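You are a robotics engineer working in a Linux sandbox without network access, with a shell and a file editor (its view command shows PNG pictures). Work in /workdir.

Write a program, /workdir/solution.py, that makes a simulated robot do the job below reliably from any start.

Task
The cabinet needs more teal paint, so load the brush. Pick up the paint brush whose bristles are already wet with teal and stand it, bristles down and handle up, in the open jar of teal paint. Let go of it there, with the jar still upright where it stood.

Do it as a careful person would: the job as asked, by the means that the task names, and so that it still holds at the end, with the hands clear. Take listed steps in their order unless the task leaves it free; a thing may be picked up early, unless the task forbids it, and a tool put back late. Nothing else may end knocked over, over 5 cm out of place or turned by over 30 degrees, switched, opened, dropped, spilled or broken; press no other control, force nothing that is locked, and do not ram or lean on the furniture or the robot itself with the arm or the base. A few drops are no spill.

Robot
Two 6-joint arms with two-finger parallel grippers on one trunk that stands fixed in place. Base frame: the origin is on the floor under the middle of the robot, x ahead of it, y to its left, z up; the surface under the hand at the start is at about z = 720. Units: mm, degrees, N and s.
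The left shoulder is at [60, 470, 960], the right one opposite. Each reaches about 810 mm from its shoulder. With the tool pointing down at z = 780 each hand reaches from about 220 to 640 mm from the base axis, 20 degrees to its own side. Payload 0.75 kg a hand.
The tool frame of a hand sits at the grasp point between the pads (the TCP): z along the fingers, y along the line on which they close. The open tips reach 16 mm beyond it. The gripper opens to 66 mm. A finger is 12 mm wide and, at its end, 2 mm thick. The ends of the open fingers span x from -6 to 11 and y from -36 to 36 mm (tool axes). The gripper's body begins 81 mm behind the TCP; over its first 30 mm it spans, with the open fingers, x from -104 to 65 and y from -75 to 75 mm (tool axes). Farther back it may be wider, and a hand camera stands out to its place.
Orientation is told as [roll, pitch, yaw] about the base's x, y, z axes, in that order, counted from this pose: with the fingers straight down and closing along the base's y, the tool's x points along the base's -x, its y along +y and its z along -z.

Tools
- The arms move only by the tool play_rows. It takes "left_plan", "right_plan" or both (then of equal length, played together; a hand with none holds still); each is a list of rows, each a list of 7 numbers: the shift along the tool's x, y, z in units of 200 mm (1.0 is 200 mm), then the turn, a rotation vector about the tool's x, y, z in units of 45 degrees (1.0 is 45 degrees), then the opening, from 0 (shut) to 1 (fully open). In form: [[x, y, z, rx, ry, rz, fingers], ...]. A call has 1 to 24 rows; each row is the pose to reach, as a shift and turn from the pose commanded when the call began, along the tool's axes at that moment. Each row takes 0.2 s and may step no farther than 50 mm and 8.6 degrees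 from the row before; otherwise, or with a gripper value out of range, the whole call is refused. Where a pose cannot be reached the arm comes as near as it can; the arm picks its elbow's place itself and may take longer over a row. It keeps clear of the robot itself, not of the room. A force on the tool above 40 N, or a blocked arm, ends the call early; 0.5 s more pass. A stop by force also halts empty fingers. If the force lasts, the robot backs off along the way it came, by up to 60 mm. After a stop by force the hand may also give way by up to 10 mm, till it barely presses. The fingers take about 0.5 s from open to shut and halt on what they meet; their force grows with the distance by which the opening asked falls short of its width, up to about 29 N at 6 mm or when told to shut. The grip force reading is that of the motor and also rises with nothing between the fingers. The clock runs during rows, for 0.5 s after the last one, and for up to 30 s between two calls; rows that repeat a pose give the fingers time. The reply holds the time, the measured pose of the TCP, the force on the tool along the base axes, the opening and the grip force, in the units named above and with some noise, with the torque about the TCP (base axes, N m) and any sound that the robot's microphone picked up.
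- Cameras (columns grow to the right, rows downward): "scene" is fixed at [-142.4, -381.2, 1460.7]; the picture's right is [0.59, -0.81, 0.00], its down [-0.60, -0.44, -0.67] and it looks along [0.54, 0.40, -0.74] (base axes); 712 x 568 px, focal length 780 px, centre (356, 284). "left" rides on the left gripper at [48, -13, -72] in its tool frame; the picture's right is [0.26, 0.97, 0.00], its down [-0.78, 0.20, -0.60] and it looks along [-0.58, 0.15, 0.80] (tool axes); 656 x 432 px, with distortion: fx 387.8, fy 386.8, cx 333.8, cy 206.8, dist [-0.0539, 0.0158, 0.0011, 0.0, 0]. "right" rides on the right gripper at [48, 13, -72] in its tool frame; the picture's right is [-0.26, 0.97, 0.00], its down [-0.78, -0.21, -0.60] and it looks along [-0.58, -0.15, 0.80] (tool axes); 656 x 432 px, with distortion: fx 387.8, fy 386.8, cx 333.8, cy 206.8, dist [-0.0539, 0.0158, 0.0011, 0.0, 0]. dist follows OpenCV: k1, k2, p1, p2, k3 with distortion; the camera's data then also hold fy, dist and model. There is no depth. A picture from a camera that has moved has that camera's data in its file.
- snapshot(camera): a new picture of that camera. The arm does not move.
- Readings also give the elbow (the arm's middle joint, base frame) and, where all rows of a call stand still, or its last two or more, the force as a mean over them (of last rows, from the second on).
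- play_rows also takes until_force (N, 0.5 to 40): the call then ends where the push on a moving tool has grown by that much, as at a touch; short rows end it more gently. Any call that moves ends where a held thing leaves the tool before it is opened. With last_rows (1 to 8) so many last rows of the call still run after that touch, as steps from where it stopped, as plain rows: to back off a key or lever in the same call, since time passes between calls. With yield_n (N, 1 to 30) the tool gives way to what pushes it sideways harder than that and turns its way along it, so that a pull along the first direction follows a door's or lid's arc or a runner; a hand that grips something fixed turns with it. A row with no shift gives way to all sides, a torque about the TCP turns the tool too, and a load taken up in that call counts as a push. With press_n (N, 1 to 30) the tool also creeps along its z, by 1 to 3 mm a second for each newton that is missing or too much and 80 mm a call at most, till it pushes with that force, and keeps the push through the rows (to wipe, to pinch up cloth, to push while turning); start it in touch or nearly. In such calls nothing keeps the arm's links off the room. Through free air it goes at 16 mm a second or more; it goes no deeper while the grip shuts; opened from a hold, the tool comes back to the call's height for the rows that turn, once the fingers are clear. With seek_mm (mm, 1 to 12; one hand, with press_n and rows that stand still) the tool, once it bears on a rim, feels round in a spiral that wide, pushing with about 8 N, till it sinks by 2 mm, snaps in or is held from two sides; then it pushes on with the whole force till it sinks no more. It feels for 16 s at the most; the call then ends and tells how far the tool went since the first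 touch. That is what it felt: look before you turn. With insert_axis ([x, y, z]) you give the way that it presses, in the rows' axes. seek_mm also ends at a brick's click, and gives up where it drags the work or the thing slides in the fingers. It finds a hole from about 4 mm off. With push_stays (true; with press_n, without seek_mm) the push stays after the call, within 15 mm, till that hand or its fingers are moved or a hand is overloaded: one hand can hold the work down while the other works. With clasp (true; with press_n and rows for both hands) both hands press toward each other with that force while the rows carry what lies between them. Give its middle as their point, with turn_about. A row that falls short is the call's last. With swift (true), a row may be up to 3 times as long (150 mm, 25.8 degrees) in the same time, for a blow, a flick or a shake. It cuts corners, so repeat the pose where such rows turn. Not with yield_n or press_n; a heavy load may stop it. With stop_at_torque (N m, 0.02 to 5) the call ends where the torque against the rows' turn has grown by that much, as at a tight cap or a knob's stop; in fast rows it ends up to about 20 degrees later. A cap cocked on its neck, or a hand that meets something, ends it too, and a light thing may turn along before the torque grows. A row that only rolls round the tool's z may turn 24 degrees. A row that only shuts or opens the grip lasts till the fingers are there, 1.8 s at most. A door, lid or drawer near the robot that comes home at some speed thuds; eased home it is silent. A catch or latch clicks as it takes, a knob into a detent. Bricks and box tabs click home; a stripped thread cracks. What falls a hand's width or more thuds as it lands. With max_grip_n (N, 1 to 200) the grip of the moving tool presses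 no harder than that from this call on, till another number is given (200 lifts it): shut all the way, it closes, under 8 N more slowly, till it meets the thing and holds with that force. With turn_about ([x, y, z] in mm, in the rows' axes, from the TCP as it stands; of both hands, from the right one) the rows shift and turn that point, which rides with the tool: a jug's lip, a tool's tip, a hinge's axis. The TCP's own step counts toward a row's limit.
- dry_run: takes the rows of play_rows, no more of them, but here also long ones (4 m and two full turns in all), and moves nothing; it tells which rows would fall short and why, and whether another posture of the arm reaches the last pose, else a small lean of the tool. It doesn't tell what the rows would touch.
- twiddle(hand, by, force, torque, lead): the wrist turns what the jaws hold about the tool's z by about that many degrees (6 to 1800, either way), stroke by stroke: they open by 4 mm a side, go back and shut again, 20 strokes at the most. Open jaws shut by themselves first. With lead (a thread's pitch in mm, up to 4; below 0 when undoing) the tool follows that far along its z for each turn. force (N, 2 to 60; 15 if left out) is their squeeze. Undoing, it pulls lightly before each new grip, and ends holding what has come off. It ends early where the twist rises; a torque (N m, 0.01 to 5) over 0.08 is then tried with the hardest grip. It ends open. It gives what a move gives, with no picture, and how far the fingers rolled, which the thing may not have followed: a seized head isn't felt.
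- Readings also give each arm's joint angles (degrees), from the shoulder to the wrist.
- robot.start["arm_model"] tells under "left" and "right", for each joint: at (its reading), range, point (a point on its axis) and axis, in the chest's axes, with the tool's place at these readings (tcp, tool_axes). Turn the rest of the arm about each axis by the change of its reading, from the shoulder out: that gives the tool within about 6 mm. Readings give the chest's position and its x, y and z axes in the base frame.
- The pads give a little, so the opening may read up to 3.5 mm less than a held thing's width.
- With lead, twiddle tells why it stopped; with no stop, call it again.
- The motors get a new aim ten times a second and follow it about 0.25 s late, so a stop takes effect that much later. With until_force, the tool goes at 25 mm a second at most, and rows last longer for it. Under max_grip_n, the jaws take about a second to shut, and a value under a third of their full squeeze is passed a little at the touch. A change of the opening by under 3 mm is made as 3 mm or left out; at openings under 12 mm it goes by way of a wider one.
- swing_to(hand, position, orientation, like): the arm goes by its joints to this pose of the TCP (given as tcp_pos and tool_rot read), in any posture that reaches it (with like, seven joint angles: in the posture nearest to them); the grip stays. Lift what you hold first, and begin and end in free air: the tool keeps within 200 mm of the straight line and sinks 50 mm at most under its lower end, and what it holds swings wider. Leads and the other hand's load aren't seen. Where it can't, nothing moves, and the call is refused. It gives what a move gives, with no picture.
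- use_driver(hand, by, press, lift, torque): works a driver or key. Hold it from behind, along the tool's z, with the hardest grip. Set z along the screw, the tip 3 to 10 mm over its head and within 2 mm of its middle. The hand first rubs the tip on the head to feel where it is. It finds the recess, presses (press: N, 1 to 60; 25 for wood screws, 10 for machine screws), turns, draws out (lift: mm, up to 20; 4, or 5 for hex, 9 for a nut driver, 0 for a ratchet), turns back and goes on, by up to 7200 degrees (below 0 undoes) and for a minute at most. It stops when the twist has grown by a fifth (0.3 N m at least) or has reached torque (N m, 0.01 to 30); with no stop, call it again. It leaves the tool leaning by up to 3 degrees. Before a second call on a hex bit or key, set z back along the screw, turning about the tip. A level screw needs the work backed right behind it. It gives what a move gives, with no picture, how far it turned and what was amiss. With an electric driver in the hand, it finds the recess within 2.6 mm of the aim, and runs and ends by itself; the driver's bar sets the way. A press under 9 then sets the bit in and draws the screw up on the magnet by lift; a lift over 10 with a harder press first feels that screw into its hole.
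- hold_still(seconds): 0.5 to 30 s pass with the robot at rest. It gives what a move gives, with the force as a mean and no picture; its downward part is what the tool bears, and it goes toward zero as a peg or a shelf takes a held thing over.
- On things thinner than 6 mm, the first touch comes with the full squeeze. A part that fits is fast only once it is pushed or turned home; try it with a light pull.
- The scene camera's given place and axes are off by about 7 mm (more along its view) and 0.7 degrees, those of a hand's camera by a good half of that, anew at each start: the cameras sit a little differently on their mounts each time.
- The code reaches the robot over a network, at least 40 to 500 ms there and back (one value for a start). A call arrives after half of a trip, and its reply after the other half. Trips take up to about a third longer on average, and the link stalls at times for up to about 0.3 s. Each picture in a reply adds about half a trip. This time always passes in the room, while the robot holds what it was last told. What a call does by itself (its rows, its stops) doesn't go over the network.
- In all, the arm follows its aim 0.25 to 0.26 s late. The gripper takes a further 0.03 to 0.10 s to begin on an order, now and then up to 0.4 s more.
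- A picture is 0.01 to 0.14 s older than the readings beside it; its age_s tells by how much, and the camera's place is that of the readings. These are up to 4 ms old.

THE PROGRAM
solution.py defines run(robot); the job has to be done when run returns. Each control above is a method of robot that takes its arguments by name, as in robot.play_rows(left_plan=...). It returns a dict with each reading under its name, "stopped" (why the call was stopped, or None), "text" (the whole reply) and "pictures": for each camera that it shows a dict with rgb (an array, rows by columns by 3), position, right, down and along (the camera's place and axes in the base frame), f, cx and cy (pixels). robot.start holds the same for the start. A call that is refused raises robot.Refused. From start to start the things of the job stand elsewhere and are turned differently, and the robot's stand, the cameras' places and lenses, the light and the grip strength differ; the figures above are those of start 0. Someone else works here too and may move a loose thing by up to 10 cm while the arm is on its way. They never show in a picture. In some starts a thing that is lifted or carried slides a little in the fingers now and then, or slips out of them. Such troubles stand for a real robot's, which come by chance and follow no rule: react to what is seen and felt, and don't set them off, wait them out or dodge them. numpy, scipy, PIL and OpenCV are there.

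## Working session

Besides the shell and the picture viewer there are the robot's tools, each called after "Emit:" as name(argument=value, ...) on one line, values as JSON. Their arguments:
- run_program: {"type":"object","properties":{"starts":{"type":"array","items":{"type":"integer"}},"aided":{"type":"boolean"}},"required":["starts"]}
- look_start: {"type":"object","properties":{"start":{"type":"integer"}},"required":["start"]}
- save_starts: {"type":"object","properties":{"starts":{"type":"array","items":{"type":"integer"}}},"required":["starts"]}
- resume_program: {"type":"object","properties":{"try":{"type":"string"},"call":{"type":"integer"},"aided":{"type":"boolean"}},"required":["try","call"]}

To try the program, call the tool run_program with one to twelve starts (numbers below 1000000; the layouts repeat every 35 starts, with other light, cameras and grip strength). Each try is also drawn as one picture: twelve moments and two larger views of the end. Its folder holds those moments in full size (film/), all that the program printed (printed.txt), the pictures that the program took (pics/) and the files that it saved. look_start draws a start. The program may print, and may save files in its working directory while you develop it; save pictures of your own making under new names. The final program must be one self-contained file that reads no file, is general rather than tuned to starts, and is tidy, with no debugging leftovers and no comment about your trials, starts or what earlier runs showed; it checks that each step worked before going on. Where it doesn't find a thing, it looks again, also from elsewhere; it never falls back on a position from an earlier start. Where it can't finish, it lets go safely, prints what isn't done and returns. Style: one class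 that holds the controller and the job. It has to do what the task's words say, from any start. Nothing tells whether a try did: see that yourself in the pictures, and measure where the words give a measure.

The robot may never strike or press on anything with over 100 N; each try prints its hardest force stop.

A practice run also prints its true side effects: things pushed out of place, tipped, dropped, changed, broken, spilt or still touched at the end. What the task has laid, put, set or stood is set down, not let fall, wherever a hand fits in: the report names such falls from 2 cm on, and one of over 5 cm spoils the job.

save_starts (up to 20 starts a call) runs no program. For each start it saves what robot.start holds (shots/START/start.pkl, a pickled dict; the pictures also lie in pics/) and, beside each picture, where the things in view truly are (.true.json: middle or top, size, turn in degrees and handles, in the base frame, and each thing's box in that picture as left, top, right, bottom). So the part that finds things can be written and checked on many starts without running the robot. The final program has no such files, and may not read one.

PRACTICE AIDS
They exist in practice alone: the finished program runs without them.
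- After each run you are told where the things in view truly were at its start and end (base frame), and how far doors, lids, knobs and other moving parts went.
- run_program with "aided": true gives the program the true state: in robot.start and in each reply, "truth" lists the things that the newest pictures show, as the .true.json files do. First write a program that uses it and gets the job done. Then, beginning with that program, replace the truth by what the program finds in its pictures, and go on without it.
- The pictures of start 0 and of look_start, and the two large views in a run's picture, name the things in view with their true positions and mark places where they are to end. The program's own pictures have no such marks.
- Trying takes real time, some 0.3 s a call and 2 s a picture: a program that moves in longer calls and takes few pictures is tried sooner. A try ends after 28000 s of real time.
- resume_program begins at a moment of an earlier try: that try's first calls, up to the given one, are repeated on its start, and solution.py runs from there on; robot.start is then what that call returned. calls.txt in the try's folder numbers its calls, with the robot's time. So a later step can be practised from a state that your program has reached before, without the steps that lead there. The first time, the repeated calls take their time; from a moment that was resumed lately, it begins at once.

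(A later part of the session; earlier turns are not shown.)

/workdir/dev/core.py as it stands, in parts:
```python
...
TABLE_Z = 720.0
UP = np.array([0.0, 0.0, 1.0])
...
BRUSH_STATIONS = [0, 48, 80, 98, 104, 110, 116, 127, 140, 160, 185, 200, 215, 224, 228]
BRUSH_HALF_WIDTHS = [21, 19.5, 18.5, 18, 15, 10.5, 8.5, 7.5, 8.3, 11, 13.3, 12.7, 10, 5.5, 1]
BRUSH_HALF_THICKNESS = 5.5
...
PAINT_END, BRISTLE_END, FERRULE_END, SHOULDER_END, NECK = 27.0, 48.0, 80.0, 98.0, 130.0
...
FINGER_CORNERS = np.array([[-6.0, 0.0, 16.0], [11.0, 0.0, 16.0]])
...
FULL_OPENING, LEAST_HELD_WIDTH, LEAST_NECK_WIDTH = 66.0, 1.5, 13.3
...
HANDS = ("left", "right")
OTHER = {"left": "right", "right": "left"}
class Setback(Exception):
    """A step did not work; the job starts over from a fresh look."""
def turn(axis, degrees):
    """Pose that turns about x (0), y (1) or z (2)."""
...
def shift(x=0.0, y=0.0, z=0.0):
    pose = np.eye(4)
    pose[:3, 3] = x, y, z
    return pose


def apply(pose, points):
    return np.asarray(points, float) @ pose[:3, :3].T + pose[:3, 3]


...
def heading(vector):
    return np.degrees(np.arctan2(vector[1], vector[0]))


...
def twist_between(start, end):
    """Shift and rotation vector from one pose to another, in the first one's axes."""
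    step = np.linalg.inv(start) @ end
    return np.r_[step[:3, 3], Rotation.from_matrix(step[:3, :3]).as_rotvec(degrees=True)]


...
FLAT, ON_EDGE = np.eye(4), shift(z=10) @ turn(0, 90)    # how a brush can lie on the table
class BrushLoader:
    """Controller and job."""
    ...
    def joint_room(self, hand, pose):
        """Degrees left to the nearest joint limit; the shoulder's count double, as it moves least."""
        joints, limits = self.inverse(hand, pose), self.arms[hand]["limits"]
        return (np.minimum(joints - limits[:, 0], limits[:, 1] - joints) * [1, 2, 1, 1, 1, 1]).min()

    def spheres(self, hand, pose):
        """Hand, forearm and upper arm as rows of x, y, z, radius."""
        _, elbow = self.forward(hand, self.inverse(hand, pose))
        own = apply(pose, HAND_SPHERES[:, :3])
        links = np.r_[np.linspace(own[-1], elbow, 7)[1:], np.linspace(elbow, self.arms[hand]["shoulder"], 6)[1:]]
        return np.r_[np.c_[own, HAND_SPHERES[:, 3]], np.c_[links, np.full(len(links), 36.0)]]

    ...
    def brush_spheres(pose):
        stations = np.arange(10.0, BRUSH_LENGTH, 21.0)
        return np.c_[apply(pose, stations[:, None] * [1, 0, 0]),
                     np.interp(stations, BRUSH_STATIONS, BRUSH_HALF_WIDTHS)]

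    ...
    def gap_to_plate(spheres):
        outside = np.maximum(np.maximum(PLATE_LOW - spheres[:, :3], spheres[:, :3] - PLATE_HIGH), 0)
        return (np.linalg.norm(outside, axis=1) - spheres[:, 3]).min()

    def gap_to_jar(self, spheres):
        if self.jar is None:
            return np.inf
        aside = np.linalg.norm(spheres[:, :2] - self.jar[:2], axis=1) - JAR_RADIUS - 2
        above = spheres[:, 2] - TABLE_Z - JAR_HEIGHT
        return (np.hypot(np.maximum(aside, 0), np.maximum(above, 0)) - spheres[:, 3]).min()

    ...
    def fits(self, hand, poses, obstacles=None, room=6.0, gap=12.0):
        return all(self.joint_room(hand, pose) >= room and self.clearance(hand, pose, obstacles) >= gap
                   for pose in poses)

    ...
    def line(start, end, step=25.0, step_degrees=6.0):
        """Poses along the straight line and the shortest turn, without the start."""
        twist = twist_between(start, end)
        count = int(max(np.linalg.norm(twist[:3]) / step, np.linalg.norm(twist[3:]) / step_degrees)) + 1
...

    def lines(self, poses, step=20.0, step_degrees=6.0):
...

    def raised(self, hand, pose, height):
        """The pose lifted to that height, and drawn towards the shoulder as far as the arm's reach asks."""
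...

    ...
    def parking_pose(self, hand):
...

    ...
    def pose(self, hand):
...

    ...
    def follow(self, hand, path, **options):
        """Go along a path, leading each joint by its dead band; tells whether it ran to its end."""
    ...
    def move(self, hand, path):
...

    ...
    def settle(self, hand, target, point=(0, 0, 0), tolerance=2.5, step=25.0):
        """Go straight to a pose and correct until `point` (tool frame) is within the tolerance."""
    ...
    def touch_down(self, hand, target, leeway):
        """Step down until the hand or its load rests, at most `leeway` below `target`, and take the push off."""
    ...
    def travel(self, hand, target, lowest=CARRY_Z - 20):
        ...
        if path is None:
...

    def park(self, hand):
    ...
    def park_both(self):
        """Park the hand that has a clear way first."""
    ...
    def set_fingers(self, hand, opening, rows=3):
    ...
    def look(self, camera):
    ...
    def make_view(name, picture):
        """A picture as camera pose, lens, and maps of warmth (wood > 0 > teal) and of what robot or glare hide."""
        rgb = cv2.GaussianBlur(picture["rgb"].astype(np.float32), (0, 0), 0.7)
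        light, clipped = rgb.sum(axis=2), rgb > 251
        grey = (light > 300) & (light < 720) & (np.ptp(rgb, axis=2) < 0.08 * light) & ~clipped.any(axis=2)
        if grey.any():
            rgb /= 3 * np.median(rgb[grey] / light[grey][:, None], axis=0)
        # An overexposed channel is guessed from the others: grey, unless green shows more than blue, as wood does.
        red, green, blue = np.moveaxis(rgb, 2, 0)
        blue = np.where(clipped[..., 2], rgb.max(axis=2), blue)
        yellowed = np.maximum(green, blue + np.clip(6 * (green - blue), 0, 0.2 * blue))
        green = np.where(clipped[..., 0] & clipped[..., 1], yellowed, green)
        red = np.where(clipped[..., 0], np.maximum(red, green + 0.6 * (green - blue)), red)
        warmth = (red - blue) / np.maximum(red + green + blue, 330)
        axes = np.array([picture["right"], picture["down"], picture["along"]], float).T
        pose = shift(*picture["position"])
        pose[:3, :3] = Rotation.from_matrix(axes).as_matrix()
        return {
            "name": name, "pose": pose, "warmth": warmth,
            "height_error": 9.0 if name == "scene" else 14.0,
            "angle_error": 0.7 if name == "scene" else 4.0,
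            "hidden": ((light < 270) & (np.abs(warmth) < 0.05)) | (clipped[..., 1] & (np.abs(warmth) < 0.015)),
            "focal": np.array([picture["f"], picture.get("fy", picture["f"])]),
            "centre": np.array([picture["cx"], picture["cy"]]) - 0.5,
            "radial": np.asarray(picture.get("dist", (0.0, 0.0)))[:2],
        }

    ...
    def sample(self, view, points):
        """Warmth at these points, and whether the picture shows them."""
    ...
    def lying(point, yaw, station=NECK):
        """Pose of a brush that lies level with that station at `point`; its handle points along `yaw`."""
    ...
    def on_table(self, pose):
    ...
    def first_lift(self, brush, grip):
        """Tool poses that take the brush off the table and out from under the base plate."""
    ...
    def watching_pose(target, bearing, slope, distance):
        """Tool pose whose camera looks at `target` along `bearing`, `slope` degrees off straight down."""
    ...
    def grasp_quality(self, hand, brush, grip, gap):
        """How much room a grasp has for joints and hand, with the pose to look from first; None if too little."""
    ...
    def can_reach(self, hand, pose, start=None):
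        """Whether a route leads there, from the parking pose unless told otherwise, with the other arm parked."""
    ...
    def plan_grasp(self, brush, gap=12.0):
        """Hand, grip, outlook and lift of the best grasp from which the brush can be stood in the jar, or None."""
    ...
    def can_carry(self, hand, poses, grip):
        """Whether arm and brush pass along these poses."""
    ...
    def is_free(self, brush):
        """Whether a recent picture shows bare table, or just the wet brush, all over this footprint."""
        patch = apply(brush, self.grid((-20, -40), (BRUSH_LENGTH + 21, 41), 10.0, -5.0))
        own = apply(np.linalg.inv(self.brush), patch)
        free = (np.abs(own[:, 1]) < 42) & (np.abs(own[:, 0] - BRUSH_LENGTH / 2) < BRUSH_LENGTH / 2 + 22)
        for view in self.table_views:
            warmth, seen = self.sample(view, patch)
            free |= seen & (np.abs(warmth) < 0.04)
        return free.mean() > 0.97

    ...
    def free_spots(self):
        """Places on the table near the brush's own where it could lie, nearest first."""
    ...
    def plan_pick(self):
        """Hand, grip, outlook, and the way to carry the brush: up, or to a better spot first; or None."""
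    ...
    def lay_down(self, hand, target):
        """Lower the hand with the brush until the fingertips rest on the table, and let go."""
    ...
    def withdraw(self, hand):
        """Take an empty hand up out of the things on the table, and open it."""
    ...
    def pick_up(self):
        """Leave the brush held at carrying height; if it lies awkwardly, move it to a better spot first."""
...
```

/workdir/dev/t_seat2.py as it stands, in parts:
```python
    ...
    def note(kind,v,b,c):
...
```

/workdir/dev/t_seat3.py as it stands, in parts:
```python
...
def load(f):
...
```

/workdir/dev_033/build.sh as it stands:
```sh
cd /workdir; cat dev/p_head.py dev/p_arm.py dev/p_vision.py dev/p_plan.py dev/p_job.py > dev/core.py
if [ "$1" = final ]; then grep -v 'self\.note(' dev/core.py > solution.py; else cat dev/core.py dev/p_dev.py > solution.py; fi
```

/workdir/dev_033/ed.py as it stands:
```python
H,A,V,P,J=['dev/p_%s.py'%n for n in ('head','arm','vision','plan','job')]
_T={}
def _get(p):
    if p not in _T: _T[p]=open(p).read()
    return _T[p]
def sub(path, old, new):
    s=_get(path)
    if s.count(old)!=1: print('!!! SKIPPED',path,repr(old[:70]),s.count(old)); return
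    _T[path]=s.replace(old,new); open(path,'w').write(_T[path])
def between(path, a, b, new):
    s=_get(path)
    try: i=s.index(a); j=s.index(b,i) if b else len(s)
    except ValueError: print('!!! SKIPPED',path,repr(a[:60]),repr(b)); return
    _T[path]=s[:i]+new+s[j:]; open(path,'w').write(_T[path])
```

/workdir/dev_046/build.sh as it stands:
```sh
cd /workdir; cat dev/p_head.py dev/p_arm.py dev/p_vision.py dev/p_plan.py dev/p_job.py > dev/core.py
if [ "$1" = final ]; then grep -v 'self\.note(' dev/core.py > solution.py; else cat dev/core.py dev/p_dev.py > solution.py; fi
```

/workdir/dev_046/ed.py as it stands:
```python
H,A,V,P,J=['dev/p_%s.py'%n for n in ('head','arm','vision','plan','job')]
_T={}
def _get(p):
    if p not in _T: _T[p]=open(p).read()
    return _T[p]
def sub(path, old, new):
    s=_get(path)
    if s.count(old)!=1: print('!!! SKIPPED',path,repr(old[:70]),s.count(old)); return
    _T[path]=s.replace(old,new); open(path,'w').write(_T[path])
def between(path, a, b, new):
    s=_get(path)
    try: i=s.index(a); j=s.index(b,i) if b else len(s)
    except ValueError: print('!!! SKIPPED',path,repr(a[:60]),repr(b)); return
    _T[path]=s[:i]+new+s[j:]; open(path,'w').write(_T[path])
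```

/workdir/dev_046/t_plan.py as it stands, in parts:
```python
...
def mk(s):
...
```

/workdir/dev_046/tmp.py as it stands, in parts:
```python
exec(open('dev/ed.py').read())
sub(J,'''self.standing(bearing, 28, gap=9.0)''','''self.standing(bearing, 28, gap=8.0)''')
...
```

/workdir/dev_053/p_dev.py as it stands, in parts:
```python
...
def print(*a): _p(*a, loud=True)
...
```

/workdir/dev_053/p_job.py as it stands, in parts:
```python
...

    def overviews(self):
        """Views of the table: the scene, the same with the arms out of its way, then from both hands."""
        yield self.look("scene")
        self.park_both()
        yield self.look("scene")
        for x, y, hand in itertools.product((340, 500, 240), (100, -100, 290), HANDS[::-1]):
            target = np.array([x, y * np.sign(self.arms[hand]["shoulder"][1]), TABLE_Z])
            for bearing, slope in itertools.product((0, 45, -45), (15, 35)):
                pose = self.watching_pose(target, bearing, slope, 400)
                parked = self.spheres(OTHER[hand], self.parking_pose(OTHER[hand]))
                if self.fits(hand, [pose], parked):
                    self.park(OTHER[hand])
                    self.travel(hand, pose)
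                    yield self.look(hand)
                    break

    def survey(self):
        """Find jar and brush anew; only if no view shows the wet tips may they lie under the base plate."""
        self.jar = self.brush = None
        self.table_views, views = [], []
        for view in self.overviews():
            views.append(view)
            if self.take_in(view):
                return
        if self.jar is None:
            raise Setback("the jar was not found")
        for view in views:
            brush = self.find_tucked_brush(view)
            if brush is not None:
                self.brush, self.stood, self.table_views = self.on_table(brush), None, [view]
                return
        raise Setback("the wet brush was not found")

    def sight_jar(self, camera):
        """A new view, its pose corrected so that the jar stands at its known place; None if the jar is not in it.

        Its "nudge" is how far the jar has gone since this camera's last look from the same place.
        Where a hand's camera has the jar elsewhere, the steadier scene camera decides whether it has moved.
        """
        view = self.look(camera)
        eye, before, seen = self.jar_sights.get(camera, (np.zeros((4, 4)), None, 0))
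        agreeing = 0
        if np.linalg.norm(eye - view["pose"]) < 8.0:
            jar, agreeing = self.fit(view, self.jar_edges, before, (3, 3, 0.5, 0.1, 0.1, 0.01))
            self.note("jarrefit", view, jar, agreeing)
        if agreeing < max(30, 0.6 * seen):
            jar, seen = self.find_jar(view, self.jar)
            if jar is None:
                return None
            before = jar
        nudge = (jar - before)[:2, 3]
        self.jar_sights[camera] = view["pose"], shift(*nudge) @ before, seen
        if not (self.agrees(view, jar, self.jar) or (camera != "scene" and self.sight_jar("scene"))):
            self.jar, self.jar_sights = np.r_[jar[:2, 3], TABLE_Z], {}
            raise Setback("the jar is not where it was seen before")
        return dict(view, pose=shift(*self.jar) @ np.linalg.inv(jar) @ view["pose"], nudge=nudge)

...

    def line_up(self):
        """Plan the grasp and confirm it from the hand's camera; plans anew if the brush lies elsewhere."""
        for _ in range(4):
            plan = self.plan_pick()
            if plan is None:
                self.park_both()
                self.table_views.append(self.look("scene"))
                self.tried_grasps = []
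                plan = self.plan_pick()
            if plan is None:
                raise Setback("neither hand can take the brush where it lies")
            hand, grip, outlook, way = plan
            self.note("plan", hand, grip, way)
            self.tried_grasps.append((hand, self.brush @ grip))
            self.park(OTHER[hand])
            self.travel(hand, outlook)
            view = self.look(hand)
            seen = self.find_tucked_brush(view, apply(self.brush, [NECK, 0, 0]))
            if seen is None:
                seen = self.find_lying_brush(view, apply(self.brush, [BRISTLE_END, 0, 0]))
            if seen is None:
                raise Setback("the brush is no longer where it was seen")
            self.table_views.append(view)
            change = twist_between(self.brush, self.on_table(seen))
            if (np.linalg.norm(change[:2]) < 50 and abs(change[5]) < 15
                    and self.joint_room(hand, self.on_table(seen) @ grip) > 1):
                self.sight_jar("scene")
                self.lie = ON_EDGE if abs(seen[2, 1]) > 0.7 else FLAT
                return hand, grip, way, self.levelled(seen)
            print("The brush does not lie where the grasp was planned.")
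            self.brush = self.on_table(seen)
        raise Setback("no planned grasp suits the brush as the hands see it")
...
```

```bash
cd /workdir && cut -c1-170 runs/053_start9126/log.txt | head -30; echo ......; grep -v '^    \(jar\|held\|TRUE\)' runs/053_start9161/log.txt | cut -c1-260 | head -48; cat dev/t_plan.py | head -40
```

```text
    jar scene#0 0.83 
    jarfit scene#0 70.00 [310.1 -32.  723. ]
    brush scene#0 1.00 
    brushfit scene#0 106.00 [241.2 199.7 724.9]
  4.9 mv l n10 to [ 310.  423. 1080.] err [-1.5 -0.5  2. ] 0.7d F [11.8, -3.2, 9.0] op 66.0  
  8.7 mv r n15 to [ 310. -423. 1080.] err [-1.1  0.9  2.9] 0.6d F [10.6, 2.2, 3.1] op 66.0  
Setback: neither hand can take the brush where it lies.
    jar scene#2 0.84 
    jarfit scene#2 68.00 [310.  -32.1 722.8]
    brush scene#2 1.00 
    brushfit scene#2 107.00 [241.4 199.7 725.3]
Setback: neither hand can take the brush where it lies.
    jar scene#4 0.84 
    jarfit scene#4 69.00 [310.1 -32.  722.9]
    brush scene#4 1.00 
    brushfit scene#4 106.00 [241.3 199.7 725. ]
Setback: neither hand can take the brush where it lies.
    jar scene#6 0.84 
    jarfit scene#6 69.00 [310.1 -32.1 722.8]
    brush scene#6 1.00 
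    brushfit scene#6 107.00 [241.3 199.6 725. ]
Setback: neither hand can take the brush where it lies.
    jar scene#8 0.84 
    jarfit scene#8 69.00 [310.1 -32.1 722.8]
    brush scene#8 1.00 
    brushfit scene#8 106.00 [241.3 199.7 725. ]
Setback: neither hand can take the brush where it lies.
    jar scene#10 0.84 
    jarfit scene#10 68.00 [310.  -32.2 722.8]
    brush scene#10 1.00 
......
    brush scene#0 1.00 
    brushfit scene#0 106.00 [254.8 195.3 737.9]
0.0 PLAN left station 130 tilt 10 roll -8 side 1 to [257. 196. 985.] jar [325.  -33.2 720. ] neck [254.8 195.3 727. ] yaw 114
  5.7 mv r n15 to [ 310. -423. 1080.] err [-1.7  1.3  1.2] 0.6d F [11.6, 2.8, 5.1] op 66.0  
  9.4 mv l n15 to [247. 213. 907.] err [-1.2  0.3 -1.2] 0.3d F [3.0, -3.3, 5.6] op 66.0  
    brush left#1 0.33 [219.8 220.3 713. ]
    brushfit left#1 23.00 [219.8 216.9 710.2]
    brush left#1 0.98 
    brushfit left#1 97.00 [244.1 182.2 719.5]
  12.6 mv l n7 to [246. 183. 814.] err [0.1 0.2 1.3] 0.3d F [2.1, -3.1, 6.6] op 66.0  
    brush left#3 0.90 
    brushfit left#3 56.00 [242.8 182.8 725.2]
  14.1 mv l n2 to [245. 184. 767.] err [-0.  -0.4  0.6] 0.3d F [3.8, -3.6, 6.5] op 66.0  
    brush left#4 0.93 
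    brushfit left#4 62.00 [243.4 184.6 724. ]
14.1 GRASP neck [243.4 184.6 724. ] yaw 117.6
  15.4 mv l n1 to [245. 185. 752.] err [-0.3 -1.4  5.9] 0.5d F [1.7, -3.8, 6.2] op 45.0  ["left hand out of reach, approached as far as the arm can: row 1 (row 1: the arm would meet the robot's body; short by 7.0 mm and 0.0 degrees)"]
Setback: the left arm did not get through (out of reach).
  17.7 mv l n8 to [245. 184. 945.] err [ 0.9  1.7 -0.1] 0.7d F [-0.7, 0.9, -10.3] op 45.0  
  23.9 mv l n13 to [ 310.  423. 1080.] err [-2.9 -3.4  0.6] 0.8d F [-10.6, 1.6, -10.9] op 66.0  
    brush scene#5 1.00 
    brushfit scene#5 103.00 [254.7 195.1 737.5]
23.9 PLAN left station 130 tilt 10 roll -8 side 1 to [256. 196. 985.] jar [325.  -33.1 720. ] neck [254.7 195.1 727. ] yaw 114
  29.3 mv l n15 to [247. 213. 907.] err [ 2.  -1.7 -2.9] 0.2d F [1.4, -3.3, 6.3] op 66.0  
    brush left#6 0.36 [224.7 215.1 713. ]
    brushfit left#6 25.00 [223.3 216.8 706.9]
    brush left#6 0.98 
    brushfit left#6 94.00 [243.7 182.3 718.9]
  32.3 mv l n7 to [245. 183. 814.] err [1.6 1.9 2.3] 0.3d F [2.2, -2.8, 5.4] op 66.0  
    brush left#8 0.90 
    brushfit left#8 58.00 [243.1 182.3 724.6]
  33.9 mv l n2 to [245. 183. 767.] err [-0.2 -0.7 -2. ] 0.2d F [5.0, -2.2, 6.0] op 66.0  
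    brush left#9 0.92 
    brushfit left#9 61.00 [243.5 184.4 723.9]
33.9 GRASP neck [243.5 184.4 723.9] yaw 117.6
  35.7 mv l n1 to [245. 185. 752.] err [-1.8 -2.1  6.3] 0.2d F [2.8, -3.6, 6.4] op 45.0  ["left hand out of reach, approached as far as the arm can: row 1 (row 1: the arm would meet the robot's body; short by 8.0 mm and 0.0 degrees)"]
Setback: the left arm did not get through (out of reach).
  38.0 mv l n8 to [243. 183. 945.] err [1.3 0.2 3.7] 0.6d F [0.4, 0.9, -9.7] op 45.0  
  43.9 mv l n12 to [ 310.  423. 1080.] err [-0.3  3.6 -2.5] 0.5d F [-10.5, 2.2, -10.0] op 66.0  
    brush scene#10 1.00 
    brushfit scene#10 106.00 [254.6 195.1 737.6]
43.9 PLAN left station 86 tilt -0 roll 0 side 1 to [342. 113. 736.] jar [325.  -33.3 720. ] neck [254.6 195.1 727. ] yaw 114
  50.1 mv l n15 to [247. 213. 907.] err [ 0.4 -3.1  0.5] 0.3d F [3.2, -3.0, 6.0] op 66.0  
    brush left#11 0.33 [219.6 220.1 713. ]
    brushfit left#11 25.00 [219.3 217.4 710. ]
    brush left#11 0.98 
    brushfit left#11 96.00 [243.7 182.2 720. ]
  52.8 mv l n5 to [264. 144. 811.] err [ 0.1  2.9 -0.8] 0.2d F [2.6, -3.3, 5.5] op 66.0  
import sys,time,pickle
sys.path.insert(0,'/workdir/dev')
from tr import truth
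exec(open('/workdir/dev/core.py').read())
class R: pass
def mk(s):
    r=R();r.start=pickle.load(open(f'/workdir/shots/{s}/start.pkl','rb'));T=truth(s)
    b=T['wet paint brush'];j=T['teal paint jar']
    v=BrushLoader(r);v.note=lambda *a:None;v.jar=np.array([*j['centre'][:2],720.]);v.brush=v.lying(b['centre'],b['yaw']+180,114)
    return v
if __name__=='__main__':
  for s in (map(int,sys.argv[1:]) if sys.argv[1:] else range(35)):
    v=mk(s);t=time.time();p=v.plan_grasp(v.brush)
    if not p: print(s,'NONE');continue
    h,g,o=p[:3];ih=np.linalg.inv(g);lift=p[3];be,pair=v.plan_insertion(h,ih,lift[-1],v.bearings(h,ih,lift[-1]))
    print(s,h[0],'tilt',round(np.degrees(np.arcsin(-g[0,2]))),'roll',round(np.degrees(np.arcsin(g[2,1]))),'side',int(g[1,1]<0),v.inverse(h,v.brush@g).round().astype(int),round(v.clearance(h,v.brush@g)),'be',be,v.inverse(h,v.insertion_poses(be,ih)[0]).round().astype(int),[round(heading(np.cross(x[:3,1],UP))) for x in pair],f'{time.time()-t:.1f}s')
```

View /workdir/runs/053_start9126/pics/001_scene.png

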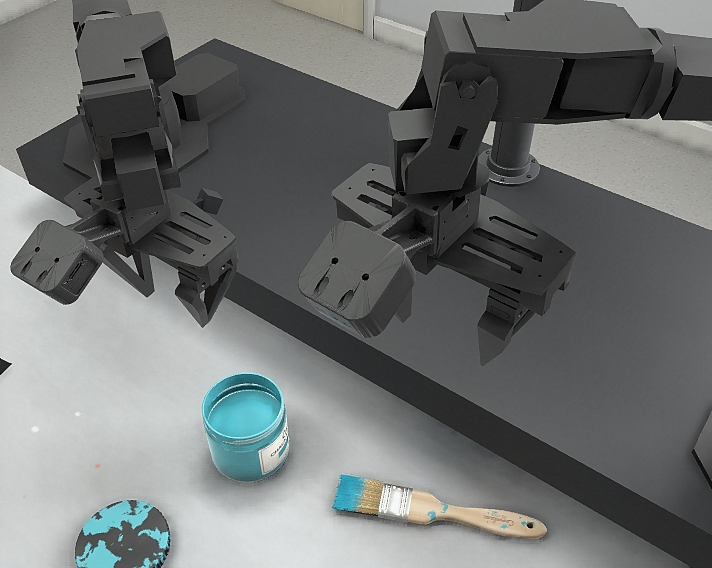

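```bash
cd /workdir && cat > dev/t_free.py <<'EOF'
import sys,time,pickle,itertools
exec(open('/workdir/dev/core.py').read())
np.set_printoptions(precision=1,suppress=True,linewidth=200)
class R: pass
r=R(); r.start=pickle.load(open('shots/8188/start.pkl','rb'))
pics,log=pickle.load(open('runs/053_start9126/log.pkl','rb')); P,arms=pickle.load(open('runs/053_start9126/plays.pkl','rb'))
L=BrushLoader(r); L.arms=arms; L.note=lambda *a:None; L.state=P[-1][3]; r.start['pictures']['scene']=pics[0][1]
L.jar=np.array([310.1,-32,720]); L.brush=L.lying([241.2,199.7,727],115); L.table_views=[L.make_view(*pics[1])]
print('free spots seen',len(list(L.free_spots())))
t=time.time(); print('plan',L.plan_pick() is not None,time.time()-t)
L.is_free=lambda b: True
print('spots if all free',len(list(L.free_spots())))
t=time.time(); p=L.plan_pick(); print('plan',p and (p[0],p[1][:3,3],p[3][-1][:3,3]),time.time()-t)
EOF
python3 dev/t_free.py
```

```text
free spots seen 0
plan False 0.7812776565551758
spots if all free 69
plan ('left', array([86.5, -2.3, 10.5]), array([311.6, 161.2, 737.5])) 0.6766462326049805
```

```bash
cd /workdir && cat > dev/t_ref.py <<'EOF'
import sys,time,pickle,glob,os
exec(open('/workdir/dev/core.py').read())
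np.set_printoptions(precision=1,suppress=True,linewidth=200)
rows=[]
for f in sorted(glob.glob('runs/0[345]*/plays.pkl')):
    P,arms=pickle.load(open(f,'rb')); L=BrushLoader.__new__(BrushLoader); L.arms=arms; L.jar=None
    if 'limits' not in arms['left'] or 'crank' not in arms['left']: continue
    least=99
    for h,tw,b,a,ho in P:
        L.state=a; p=L.pose(h)
        if p[2,3]>800: continue
        try: gp=L.gap_to_plate(L.spheres(h,p))
        except Exception as e: continue
        if 'out of reach' in a['text']: print(f,'REFUSED at',p[:3,3],'gap',round(gp,1),'body' in a['text'])
        else: least=min(least,gp)
    if least<20: print(f,'least accepted gap',round(least,1))
EOF
python3 dev/t_ref.py
```

```text
runs/046_start5066/plays.pkl REFUSED at [240.2 186.9 784.6] gap 11.4 True
runs/046_start5066/plays.pkl REFUSED at [240.7 186.7 788.5] gap 14.1 True
runs/046_start5066/plays.pkl REFUSED at [245.3 191.8 757. ] gap 5.8 True
runs/046_start5066/plays.pkl REFUSED at [245.1 190.8 758.1] gap 6.3 True
runs/046_start5066/plays.pkl least accepted gap 2.9
runs/051_start8188/plays.pkl least accepted gap 8.9
runs/053_start9161/plays.pkl REFUSED at [244.8 183.9 757.8] gap 11.6 True
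runs/053_start9161/plays.pkl REFUSED at [243.4 183.  758.1] gap 10.4 True
runs/053_start9161/plays.pkl least accepted gap 8.0
```

```bash
cd /workdir && python3 - <<'EOF'
exec(open('dev/ed.py').read())
between(J,'    def overviews(self):','    def survey(self):','''    def overviews(self, places):
        """Views of the table: the scene, the same with the arms out of its way, then each (hand, x, y) from above."""
        yield self.look("scene")
        self.park_both()
        yield self.look("scene")
        for hand, x, y in places:
            parked = self.spheres(OTHER[hand], self.parking_pose(OTHER[hand]))
            for bearing, slope in itertools.product((0, 45, -45), (15, 35)):
                pose = self.watching_pose(np.array([x, y, TABLE_Z]), bearing, slope, 400)
                if self.fits(hand, [pose], parked):
                    self.park(OTHER[hand])
                    self.travel(hand, pose)
                    yield self.look(hand)
                    break

''')
sub(J,'''        for view in self.overviews():
            views.append(view)''','''        places = [(hand, x, side * y) for x in (340, 500, 240) for y in (100, -100, 290)
                  for hand, side in (("right", -1), ("left", 1))]
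        for view in self.overviews(places):
            views.append(view)''')
between(J,'    def line_up(self):','            self.note("plan"','''    def choose_pick(self):
        """Plan the pick; if none suits, look around the brush for free spots, and at last allow old grasps again."""
        plan = self.plan_pick()
        if plan:
            return plan
        x, y, _ = apply(self.brush, [NECK, 0, 0])
        hand = "left" if y > 0 else "right"
        for view in self.overviews([(hand, x + dx, y + dy) for dx in (50, 140) for dy in (0, -130, 130)]):
            self.table_views.append(view)
            plan = self.plan_pick()
            if plan:
                return plan
        self.tried_grasps = []
        plan = self.plan_pick()
        if not plan:
            raise Setback("neither hand can take the brush where it lies")
        return plan

    def still_suits(self, hand, grip, brush):
        """Whether the planned grasp also serves for the brush as the hand's camera has it."""
        change = twist_between(self.brush, brush)
        if np.linalg.norm(change[:2]) > 50 or abs(change[5]) > 15 or self.joint_room(hand, brush @ grip) < 1:
            return False
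        planned, found = (self.gap_to_plate(self.spheres(hand, pose @ grip)) for pose in (self.brush, brush))
        return found > min(12.0, planned - 3)

    def line_up(self):
        """Plan the grasp and confirm it from the hand's camera; plans anew if the brush lies elsewhere."""
        for _ in range(4):
            hand, grip, outlook, way = self.choose_pick()
''')
between(J,'            change = twist_between(self.brush, self.on_table(seen))','                self.sight_jar("scene")\n                self.lie','''            if self.still_suits(hand, grip, self.on_table(seen)):
''')
sub(V,'''        axes = np.array([picture["right"]''','''        dark = (light < 270) & (np.abs(warmth) < 0.05)
        axes = np.array([picture["right"]''')
sub(V,'''            "hidden": ((light < 270) & (np.abs(warmth) < 0.05)) | (clipped[..., 1] & (np.abs(warmth) < 0.015)),''','''            "dark": dark, "hidden": dark | (clipped[..., 1] & (np.abs(warmth) < 0.015)),''')
sub(P,'''            warmth, seen = self.sample(view, patch)
            free |=''','''            warmth, seen = self.sample(dict(view, hidden=view["dark"]), patch)
            free |=''')
EOF
sh dev/build.sh && python3 dev/lint.py; sed -n '/def line_up/,/def close_look/p' dev/p_job.py
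```

```text
unused def __init__
undefined {'_b', '_pk'}
undefined self. set()
    def line_up(self):
        """Plan the grasp and confirm it from the hand's camera; plans anew if the brush lies elsewhere."""
        for _ in range(4):
            hand, grip, outlook, way = self.choose_pick()
            self.note("plan", hand, grip, way)
            self.tried_grasps.append((hand, self.brush @ grip))
            self.park(OTHER[hand])
            self.travel(hand, outlook)
            view = self.look(hand)
            seen = self.find_tucked_brush(view, apply(self.brush, [NECK, 0, 0]))
            if seen is None:
                seen = self.find_lying_brush(view, apply(self.brush, [BRISTLE_END, 0, 0]))
            if seen is None:
                raise Setback("the brush is no longer where it was seen")
            self.table_views.append(view)
            if self.still_suits(hand, grip, self.on_table(seen)):
                self.sight_jar("scene")
                self.lie = ON_EDGE if abs(seen[2, 1]) > 0.7 else FLAT
                return hand, grip, way, self.levelled(seen)
            print("The brush does not lie where the grasp was planned.")
            self.brush = self.on_table(seen)
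        raise Setback("no planned grasp suits the brush as the hands see it")

    def close_look(self, hand, expected):
```

Emit:
run_program(starts=[9126,9161,5066])

```text
start 9126: the program ran to its end; ended at 120 s after 80 calls; force stops 0; side effects: none; picture: runs/054_start9126/film.png
truly, at the start (base frame, mm): wet paint brush middle [248.0, 177.0, 727.0], turned -65.0 degrees; teal paint jar middle [307.0, -43.0, 764.0], turned -135.0 degrees; teal paint jar lid middle [475.0, -70.0, 727.0], turned -90.0 degrees; black rag middle [470.0, -407.0, 734.0], its own corners [[495.0, -401.0, 721.0], [501.0, -346.0, 721.0], [393.0, -374.0, 721.0], [474.0, -505.0, 721.0]], 42% lying open
truly, at the end (base frame, mm): wet paint brush middle [298.0, -84.0, 823.0], turned 73.0 degrees; teal paint jar middle [309.0, -46.0, 764.0], turned -138.0 degrees; black rag middle [470.0, -407.0, 734.0], its own corners [[495.0, -401.0, 721.0], [501.0, -346.0, 721.0], [393.0, -374.0, 721.0], [474.0, -505.0, 721.0]], 42% lying open; coral paint jar middle [459.0, -589.0, 754.0], turned -50.0 degrees; pink rag middle [556.0, -448.0, 734.0], its own corners [[552.0, -473.0, 721.0], [498.0, -485.0, 721.0], [516.0, -374.0, 721.0], [654.0, -443.0, 721.0]], 42% lying open
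truly, parts that move: water mister trigger turns from 0 (shut) to 20 (open) degrees: -0 at the start, -0 to -0 on the way, -0 at the end; mirror door turns from 0 (shut) to 120 (open) degrees: 0 at the start, 0 to 0 on the way, 0 at the end
Setback: the brush is not under the hand.
Done: the brush stands in the jar.

start 9161: the program ran to its end; ended at 113 s after 87 calls; force stops 0; side effects: none; picture: runs/054_start9161/film.png
truly, at the start (base frame, mm): wet paint brush middle [248.0, 177.0, 727.0], turned -65.0 degrees; teal paint jar middle [307.0, -43.0, 764.0], turned -135.0 degrees; teal paint jar lid middle [475.0, -70.0, 727.0], turned -90.0 degrees; black rag middle [470.0, -407.0, 734.0], its own corners [[495.0, -401.0, 721.0], [501.0, -346.0, 721.0], [393.0, -374.0, 721.0], [474.0, -505.0, 721.0]], 42% lying open
truly, at the end (base frame, mm): wet paint brush middle [299.0, -86.0, 821.0], turned 79.0 degrees; teal paint jar middle [306.0, -48.0, 764.0], turned -132.0 degrees; black rag middle [470.0, -407.0, 734.0], its own corners [[495.0, -401.0, 721.0], [501.0, -346.0, 721.0], [393.0, -374.0, 721.0], [474.0, -505.0, 721.0]], 42% lying open; coral paint jar middle [459.0, -589.0, 754.0], turned -50.0 degrees; pink rag middle [556.0, -448.0, 734.0], its own corners [[552.0, -473.0, 721.0], [498.0, -485.0, 721.0], [516.0, -374.0, 721.0], [654.0, -443.0, 721.0]], 42% lying open
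The brush does not lie where the grasp was planned.
Moving the brush to where it can be taken by its neck.
Done: the brush stands in the jar.

start 5066: the program ran to its end; ended at 579 s after 288 calls; force stops 0; side effects: brush was dragged, not carried; picture: runs/054_start5066/film.png
truly, at the start (base frame, mm): wet paint brush middle [248.0, 177.0, 727.0], turned -65.0 degrees; teal paint jar middle [307.0, -43.0, 764.0], turned -135.0 degrees; teal paint jar lid middle [475.0, -70.0, 727.0], turned -90.0 degrees; used stir stick middle [440.0, 435.0, 722.0], turned -85.0 degrees; water mister trigger middle [690.0, 419.0, 900.0], turned to -0.0 degrees (shut 0.0, open 20.0); sanding block middle [550.0, 465.0, 735.0], turned -75.0 degrees; narrow paint brush middle [642.0, 237.0, 725.0], turned -94.0 degrees; water mister middle [690.0, 450.0, 832.0], turned 90.0 degrees
truly, at the end (base frame, mm): wet paint brush middle [206.0, 98.0, 727.0], turned -78.0 degrees; teal paint jar middle [307.0, -43.0, 764.0], turned -135.0 degrees; used stir stick middle [440.0, 435.0, 722.0], turned -85.0 degrees; black rag middle [470.0, -407.0, 734.0], its own corners [[495.0, -401.0, 721.0], [501.0, -346.0, 721.0], [393.0, -374.0, 721.0], [474.0, -505.0, 721.0]], 42% lying open; coral paint jar middle [459.0, -589.0, 754.0], turned -50.0 degrees; sanding block middle [550.0, 465.0, 735.0], turned -75.0 degrees; pink rag middle [556.0, -448.0, 734.0], its own corners [[552.0, -473.0, 721.0], [498.0, -485.0, 721.0], [516.0, -374.0, 721.0], [654.0, -443.0, 721.0]], 42% lying open
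truly, parts that move: water mister trigger turns from 0 (shut) to 20 (open) degrees: -0 at the start, -0 to -0 on the way, -0 at the end
The brush does not lie where the grasp was planned.
Setback: the brush is not under the hand.
The brush does not lie where the grasp was planned.
Setback: neither hand can take the brush where it lies.
The brush does not lie where the grasp was planned.
Setback: neither hand can take the brush where it lies.
The brush does not lie where the grasp was planned.
Setback: neither hand can take the brush where it lies.
The brush does not lie where the grasp was planned.
Setback: neither hand can take the brush where it lies.
The brush does not lie where the grasp was planned.
Setback: neither hand can take the brush where it lies.
The brush does not lie where the grasp was planned.
Setback: neither hand can take the brush where it lies.
The brush does not lie where the grasp was planned.
Setback: neither hand can take the brush where it lies.
The brush does not lie where the grasp was planned.
Setback: neither hand can take the brush where it lies.
The brush does not lie where the grasp was planned.
Setback: neither hand can take the brush where it lies.
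The brush does not lie where the grasp was planned.
Setback: neither hand can take the brush where it lies.
The brush does not lie where the grasp was planned.
Setback: neither hand can take the brush where it lies.
The brush does not lie where the grasp was planned.
Setback: neither hand can take the brush where it lies.
The brush does not lie where the grasp was planned.
Setback: neither hand can take the brush where it lies.
Not done: the brush is not seen standing in the jar.
```

```bash
cd /workdir && cat dev/t_moved.py; cat runs/054_start5066/calls.txt | head -24 | tr '\n' ';'; grep -n 'PLAN\|brushfit' runs/054_start5066/log.txt | head -14 | cut -c1-170
```

```text
import sys,glob,json,os
sys.path.insert(0,'/workdir/dev')
from t_plan import *
from PIL import Image
v=mk(0)
for d in sorted(glob.glob(f'runs/{sys.argv[1]}_*')):
    if 'not under' not in open(d+'/printed.txt').read(): continue
    out=[]
    for f in sorted(glob.glob(d+'/pics/*_scene.png'))[1:6]:
        p=json.load(open(f[:-4]+'.json')); p['rgb']=np.array(Image.open(f).convert('RGB'))
        b=v.find_lying_brush(dict(v.make_view('scene',p),index=0))
        out.append(os.path.basename(f)[:3]+':'+('-' if b is None else '%d,%d,%d'%(*apply(b,[114,0,0])[:2],heading(b[:3,0]))))
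    print(d[-4:],*out)
1 0.2 s snapshot;2 5.1 s play_rows;3 8.9 s play_rows;4 9.2 s snapshot;5 12.7 s play_rows;6 12.9 s snapshot;7 13.6 s snapshot;8 15.8 s play_rows;9 16.1 s snapshot;10 17.6 s play_rows;11 17.9 s snapshot;12 20.6 s play_rows;13 22.0 s play_rows;14 23.4 s play_rows;15 27.1 s play_rows;16 27.4 s snapshot;17 34.5 s play_rows;18 34.8 s snapshot;19 35.7 s snapshot;20 41.4 s play_rows;21 41.7 s snapshot;22 46.2 s play_rows;23 46.5 s snapshot;24 49.0 s play_rows;4:    brushfit scene#0 69.00 [256.3 207.8 722.1]
5:0.0 PLAN left station 130 tilt 10 roll -8 side 1 to [258. 208. 985.] jar [330.2 -20.8 720. ] neck [256.3 207.8 727. ] yaw 114
9:    brushfit left#1 21.00 [221.7 215.  739.6]
11:    brushfit left#1 97.00 [240.1 183.7 728.1]
13:8.9 PLAN left station 86 tilt -0 roll -10 side 1 to [362. 146. 737.] jar [330.2 -20.8 720. ] neck [240.1 183.7 727. ] yaw 117
16:    brushfit left#2 21.00 [216.8 223.  718. ]
18:    brushfit left#2 99.00 [238.  184.3 727.3]
23:    brushfit left#4 45.00 [235.1 185.7 726.1]
32:    brushfit scene#6 113.00 [217.8 128.8 722. ]
33:27.1 PLAN left station 88 tilt -15 roll 20 side 0 to [305. 149. 741.] jar [330.2 -20.8 720. ] neck [217.8 128.8 727. ] yaw 102
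36:    brushfit left#7 21.00 [188.  148.6 750.5]
38:    brushfit left#7 98.00 [199.1 101.2 731.4]
52:    brushfit scene#16 113.00 [217.8 128.8 721.9]
53:70.2 PLAN left station 88 tilt -15 roll 20 side 0 to [305. 148. 741.] jar [330.1 -20.9 720. ] neck [217.8 128.8 727. ] yaw 102
```

```bash
cd /workdir && cat > dev/t_cover.py <<'EOF'
import sys; sys.path.insert(0,'/workdir/dev')
from t_plan import *
from multiprocessing import Pool
def one(a):
    s,k=a; v=mk(s); rs=np.random.RandomState(100*s+k); v.is_free=lambda b: True
    c=apply(v.brush,[114,0,0]); yaw=heading(v.brush[:3,0])
    while True:
        r,t=rs.uniform(40,100),rs.uniform(0,2*np.pi); p=c+[r*np.cos(t),r*np.sin(t),0]
        b=v.lying(p,yaw+rs.uniform(-20,20),114)
        if p[0]>185 and v.gap_to_jar(v.brush_spheres(b))>5: break
    v.brush=b; plan=v.plan_pick()
    if not plan: kind='none'
    else:
        h,g,o,w=plan[:4]; gap=v.gap_to_plate(v.spheres(h,b@g))
        kind='direct' if w[-1][2,3]>820 else 'drag' if abs(g[0,1])>0.7 else 'shunt' if gap>=12 else 'tight'
    return s,kind,p[:2].round().tolist(),round(heading(b[:3,0]))
if __name__=='__main__':
    near=[s for s in range(35) if apply(mk(s).brush,[114,0,0])[0]<345]; print(near)
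    with Pool(2) as p: R=p.map(one,[(s,k) for s in near for k in range(int(sys.argv[1]))],1)
    from collections import Counter
    print(Counter(r[1] for r in R),len(R))
    print([r for r in R if r[1] in('none','tight')])
EOF
time python3 dev/t_cover.py 20
```

```text
[1, 2, 5, 6, 7, 9, 10, 12, 19, 21, 22, 26, 29, 31, 32, 33]
Counter({'direct': 252, 'shunt': 60, 'none': 5, 'tight': 3}) 320
[(1, 'none', [284.0, 47.0], -39), (9, 'tight', [225.0, 239.0], 90), (12, 'none', [206.0, 170.0], -96), (22, 'tight', [212.0, -10.0], -100), (26, 'none', [190.0, 106.0], 132), (26, 'none', [186.0, 139.0], 115), (26, 'none', [200.0, 233.0], 105), (31, 'tight', [203.0, 161.0], -109)]
real	1m55.431s
user	3m43.590s
sys	0m4.400s
```

```bash
cd /workdir && mkdir -p dev_054 && cp dev/p_*.py dev_054/ && python3 - <<'EOF'
exec(open('dev/ed.py').read())
between(P,'    def plan_shunt(self, gap, spots):',None,'''    def shunting_grips(self):
        """Grips that serve to move the brush on the table, as (drawback, grip)."""
        ways = itertools.product((NECK, 89.0, 64.0, 185.0), (0, 15, -15, -28, 28, -42, 42), (0, -10, 10, -20, 20))
        return [(abs(roll) + abs(tilt) / 5 + abs(station - 110) / 4, self.grip(station, tilt, roll, side))
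                for (station, tilt, roll), side in itertools.product(ways, (0, 180))]

    def sliding_grips(self):
        """Tool poses with both fingertips on top of the brush's head and the hand leaning aside, likewise."""
        on_head = shift(FERRULE_END - 7, 0, 2 * BRUSH_HALF_THICKNESS)
        return [(tilt / 5, on_head @ turn(2, across) @ self.grip(0, tilt, 0, 0))
                for across in (90, -90) for tilt in (10, 22, 34, 46)]

    @staticmethod
    def only_slides(grip):
        return abs(grip[0, 1]) > 0.7

    def plan_shunt(self, grips, gap, spots):
        """For a brush that lies awkwardly: hand, grip, outlook and the way to a better spot, or None."""
        options = []
        for hand, (drawback, grip) in itertools.product(HANDS, grips):
            grasp = self.grasp_quality(hand, self.brush, grip, gap)
            if grasp:
                options.append((grasp[0] - drawback, hand, grip, grasp[1]))
        options.sort(key=lambda option: -option[0])
        for spot in itertools.islice(self.free_spots(), spots if options else 0):
            if self.plan_grasp(spot, 22.0):
                for _, hand, grip, outlook in options:
                    lifted = self.first_lift(self.brush, grip) + [shift(z=30) @ spot @ grip]
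                    way = ([self.brush @ grip] if self.only_slides(grip) else lifted) + [spot @ grip]
                    if self.can_carry(hand, way, grip) and self.can_reach(hand, outlook):
                        return hand, grip, outlook, way
        return None

    def plan_pick(self):
        """Hand, grip, outlook, and the way to carry the brush: up, or to a better spot first; or None."""
        for gap, spots in ((12.0, 16), (5.0, 70)):
            plan = (self.plan_grasp(self.brush, gap) or self.plan_shunt(self.shunting_grips(), gap, spots)
                    or self.plan_shunt(self.sliding_grips(), gap, spots))
            if plan:
                return plan
        return None

''')
between(J,'    def grasp(self, hand, grip, brush):','        above = self.raised(','''    def descend(self, hand, grip, brush, opening):
        """Come down in stages, correcting by sight, until the fingertips rest."""
''')
between(J,'        self.fingers[hand] = min(1.0, (width + 30) / FULL_OPENING)','        self.set_fingers(hand, 0.0, 4)','''        self.fingers[hand] = min(1.0, opening / FULL_OPENING)
        self.settle(hand, shift(z=16) @ brush @ grip)
        self.touch_down(hand, brush @ grip, 8.0)

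    def slide(self, hand, grip, brush, target):
        """Press the fingertips lightly on the brush's head and draw it along the table."""
        self.descend(hand, grip, brush, 30.0)
        start = self.pose(hand)
        path = self.line(start, shift(z=(start - target)[2, 3]) @ target, 10.0)
        self.follow(hand, path, press_n=4, insert_axis=(-UP @ start[:3, :3]).tolist())
        self.withdraw(hand)

    def grasp(self, hand, grip, brush):
        """Set the fingertips on the table to both sides of the brush, and close."""
        station = apply(grip, FINGER_CORNERS.mean(axis=0))[0]
        half_width = np.interp(station, BRUSH_STATIONS, BRUSH_HALF_WIDTHS)
        width = 2 * (half_width if self.lie is FLAT else BRUSH_HALF_THICKNESS)
        self.descend(hand, grip, brush, width + 30)
''')
between(J,'    def pick_up(self):','    # ------------------------------------------------------------------ standing','''    def pick_up(self):
        """Leave the brush held at carrying height; if it lies awkwardly, move it to a better spot first."""
        for _ in range(3):
            hand, grip, way, seen = self.line_up()
            if self.only_slides(grip):
                print("Sliding the brush to where it can be taken.")
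                self.slide(hand, grip, seen, way[-1])
            else:
                self.grasp(hand, grip, seen)
                lifted = way[-1][2, 3] > TABLE_Z + 100
                drift = self.pose(hand) @ np.linalg.inv(shift(z=-22) @ way[0])
                poses = [self.pose(hand)] + [drift @ pose for pose in way[:2]] + (way[2:] if lifted else way[2:-1])
                self.move(hand, self.lines(poses))
                if lifted:
                    return
                print("Moving the brush to where it can be taken by its neck.")
                self.lay_down(hand, way[-1])
            self.brush = way[-1] @ np.linalg.inv(grip)
        raise Setback("the brush could not be brought to a good spot")

''')
EOF
sh dev/build.sh && python3 dev/lint.py; time python3 dev/t_cover.py 20
```

```text
unused def __init__
undefined {'_pk', '_b'}
undefined self. set()
[1, 2, 5, 6, 7, 9, 10, 12, 19, 21, 22, 26, 29, 31, 32, 33]
Counter({'direct': 252, 'shunt': 60, 'drag': 8}) 320
[]
real	1m35.960s
user	3m6.191s
sys	0m3.596s
```

Emit:
resume_program(try="054_start5066", call=16, aided=true)

```text
start 5066: the program ran to its end; ended at 532 s after 221 calls; force stops 0; side effects: brush was dragged, not carried; picture: runs/055_start5066/film.png
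truly, at the start (base frame, mm): wet paint brush middle [248.0, 177.0, 727.0], turned -65.0 degrees; teal paint jar middle [307.0, -43.0, 764.0], turned -135.0 degrees; teal paint jar lid middle [475.0, -70.0, 727.0], turned -90.0 degrees; used stir stick middle [440.0, 435.0, 722.0], turned -85.0 degrees; water mister trigger middle [690.0, 419.0, 900.0], turned to -0.0 degrees (shut 0.0, open 20.0); sanding block middle [550.0, 465.0, 735.0], turned -75.0 degrees; narrow paint brush middle [642.0, 237.0, 725.0], turned -94.0 degrees; water mister middle [690.0, 450.0, 832.0], turned 90.0 degrees
truly, at the end (base frame, mm): wet paint brush middle [206.0, 98.0, 727.0], turned -78.0 degrees; teal paint jar middle [307.0, -43.0, 764.0], turned -135.0 degrees; black rag middle [470.0, -407.0, 734.0], its own corners [[495.0, -401.0, 721.0], [501.0, -346.0, 721.0], [393.0, -374.0, 721.0], [474.0, -505.0, 721.0]], 42% lying open; coral paint jar middle [459.0, -589.0, 754.0], turned -50.0 degrees; pink rag middle [556.0, -448.0, 734.0], its own corners [[552.0, -473.0, 721.0], [498.0, -485.0, 721.0], [516.0, -374.0, 721.0], [654.0, -443.0, 721.0]], 42% lying open
truly, parts that move: water mister trigger turns from 0 (shut) to 20 (open) degrees: -0 at the start, -0 to -0 on the way, -0 at the end
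The brush does not lie where the grasp was planned.
Setback: the brush is no longer where it was seen.
The brush does not lie where the grasp was planned.
Setback: the brush is no longer where it was seen.
The brush does not lie where the grasp was planned.
Setback: the brush is no longer where it was seen.
The brush does not lie where the grasp was planned.
Setback: the brush is no longer where it was seen.
The brush does not lie where the grasp was planned.
Setback: the brush is no longer where it was seen.
The brush does not lie where the grasp was planned.
Setback: the brush is no longer where it was seen.
The brush does not lie where the grasp was planned.
Setback: the brush is no longer where it was seen.
The brush does not lie where the grasp was planned.
Setback: the brush is no longer where it was seen.
The brush does not lie where the grasp was planned.
Setback: the brush is no longer where it was seen.
The brush does not lie where the grasp was planned.
Sliding the brush to where it can be taken.
Setback: the brush is not under the hand.
The brush does not lie where the grasp was planned.
Setback: the brush is no longer where it was seen.
The brush does not lie where the grasp was planned.
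Setback: the brush is no longer where it was seen.
The brush does not lie where the grasp was planned.
Setback: the brush is no longer where it was seen.
The brush does not lie where the grasp was planned.
Setback: the brush is no longer where it was seen.
Not done: the brush is not seen standing in the jar.
```

```bash
cd /workdir && grep -v 'TRUE\|  jar' runs/055_start5066/log.txt | head -18 | cut -c1-170; grep -n -B9 -A8 Sliding runs/055_start5066/log.txt | grep -v TRUE | cut -c1-170; python3 - <<'EOF'
import pickle,cv2,numpy as np,re
pics,log=pickle.load(open('runs/055_start5066/log.pkl','rb'))
t=open('runs/055_start5066/log.txt').read()
i=int(re.search(r'brush left#(\d+)',t[t.index('Sliding'):]).group(1))
print(i,[p[0] for p in pics[:4]])
cv2.imwrite('dev/o.png',np.hstack([pics[2][1]['rgb'],pics[i][1]['rgb']])[...,::-1])
EOF
```

```text
    brush scene#0 0.99 
    brushfit scene#0 111.00 [217.4 129.  721.5]
27.4 PLAN left station 88 tilt -15 roll 20 side 0 to [305. 149. 741.] jar [330.1 -20.9 720. ] neck [217.4 129.  727. ] yaw 102
  35.0 mv l n21 to [228.  79. 907.] err [ 4.8 -0.7  3.4] 0.3d F [1.2, -3.2, 7.1] op 66.1  
    brush left#1 0.31 [182.4 149.  713. ]
    brushfit left#1 27.00 [186.2 145.9 714.5]
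    brush left#1 0.99 
    brushfit left#1 97.00 [198.9 100.8 731.7]
The brush does not lie where the grasp was planned.
35.0 PLAN left station 73 tilt 0 roll 0 side 0 to [321. 168. 748.] jar [330.1 -20.9 720. ] neck [198.9 100.8 727. ] yaw 105
  41.6 mv l n21 to [169.  76. 907.] err [ 0.2  0.5 -0.1] 0.4d F [3.2, -3.4, 6.9] op 66.1  
    brush left#2 0.37 [188.9 125.8 755. ]
    brushfit left#2 19.00 [191.1 132.7 738.3]
    brush left#2 0.21 [233.7 -16.4 727. ]
    brush left#2 0.24 [183.4  93.3 699. ]
Setback: the brush is no longer where it was seen.
  43.5 mv l n2 to [169.  77. 945.] err [-0.9  0.6  0.6] 0.2d F [-0.3, 1.3, -10.0] op 66.1  
  50.8 mv l n18 to [ 310.  423. 1080.] err [-2.4  0.   2.2] 0.6d F [1.5, -1.7, -5.1] op 66.1  
285-    brush left#61 0.34 [189.2 121.6 741. ]
286-    brushfit left#61 22.00 [192.2 118.  741.4]
287-    brush left#61 0.18 [229.1 -20.6 755. ]
288-    brush left#61 0.31 [206.9 110.4 713. ]
289-    brushfit left#61 51.00 [204.6 108.  722.4]
291-    jar scene#62 0.78 
292-    jarfit scene#62 72.00 [329.1 -21.9 733.4]
293:Sliding the brush to where it can be taken.
294-  364.4 mv l n5 to [227.  55. 823.] err [ 1.4  1.6 -0.9] 0.4d F [-8.5, 12.3, 2.7] op 66.1  
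296-    brush left#63 0.60 
297-    brushfit left#63 29.00 [195.9 104.1 738.6]
298-  366.5 mv l n2 to [217.  49. 780.] err [ 0.9 -1.9 -0.4] 0.5d F [-6.8, 12.3, 5.4] op 66.1  
300-    brush left#64 0.59 
301-    brushfit left#64 24.00 [194.3 101.4 748.5]
63 ['scene', 'left', 'left', 'scene']
```

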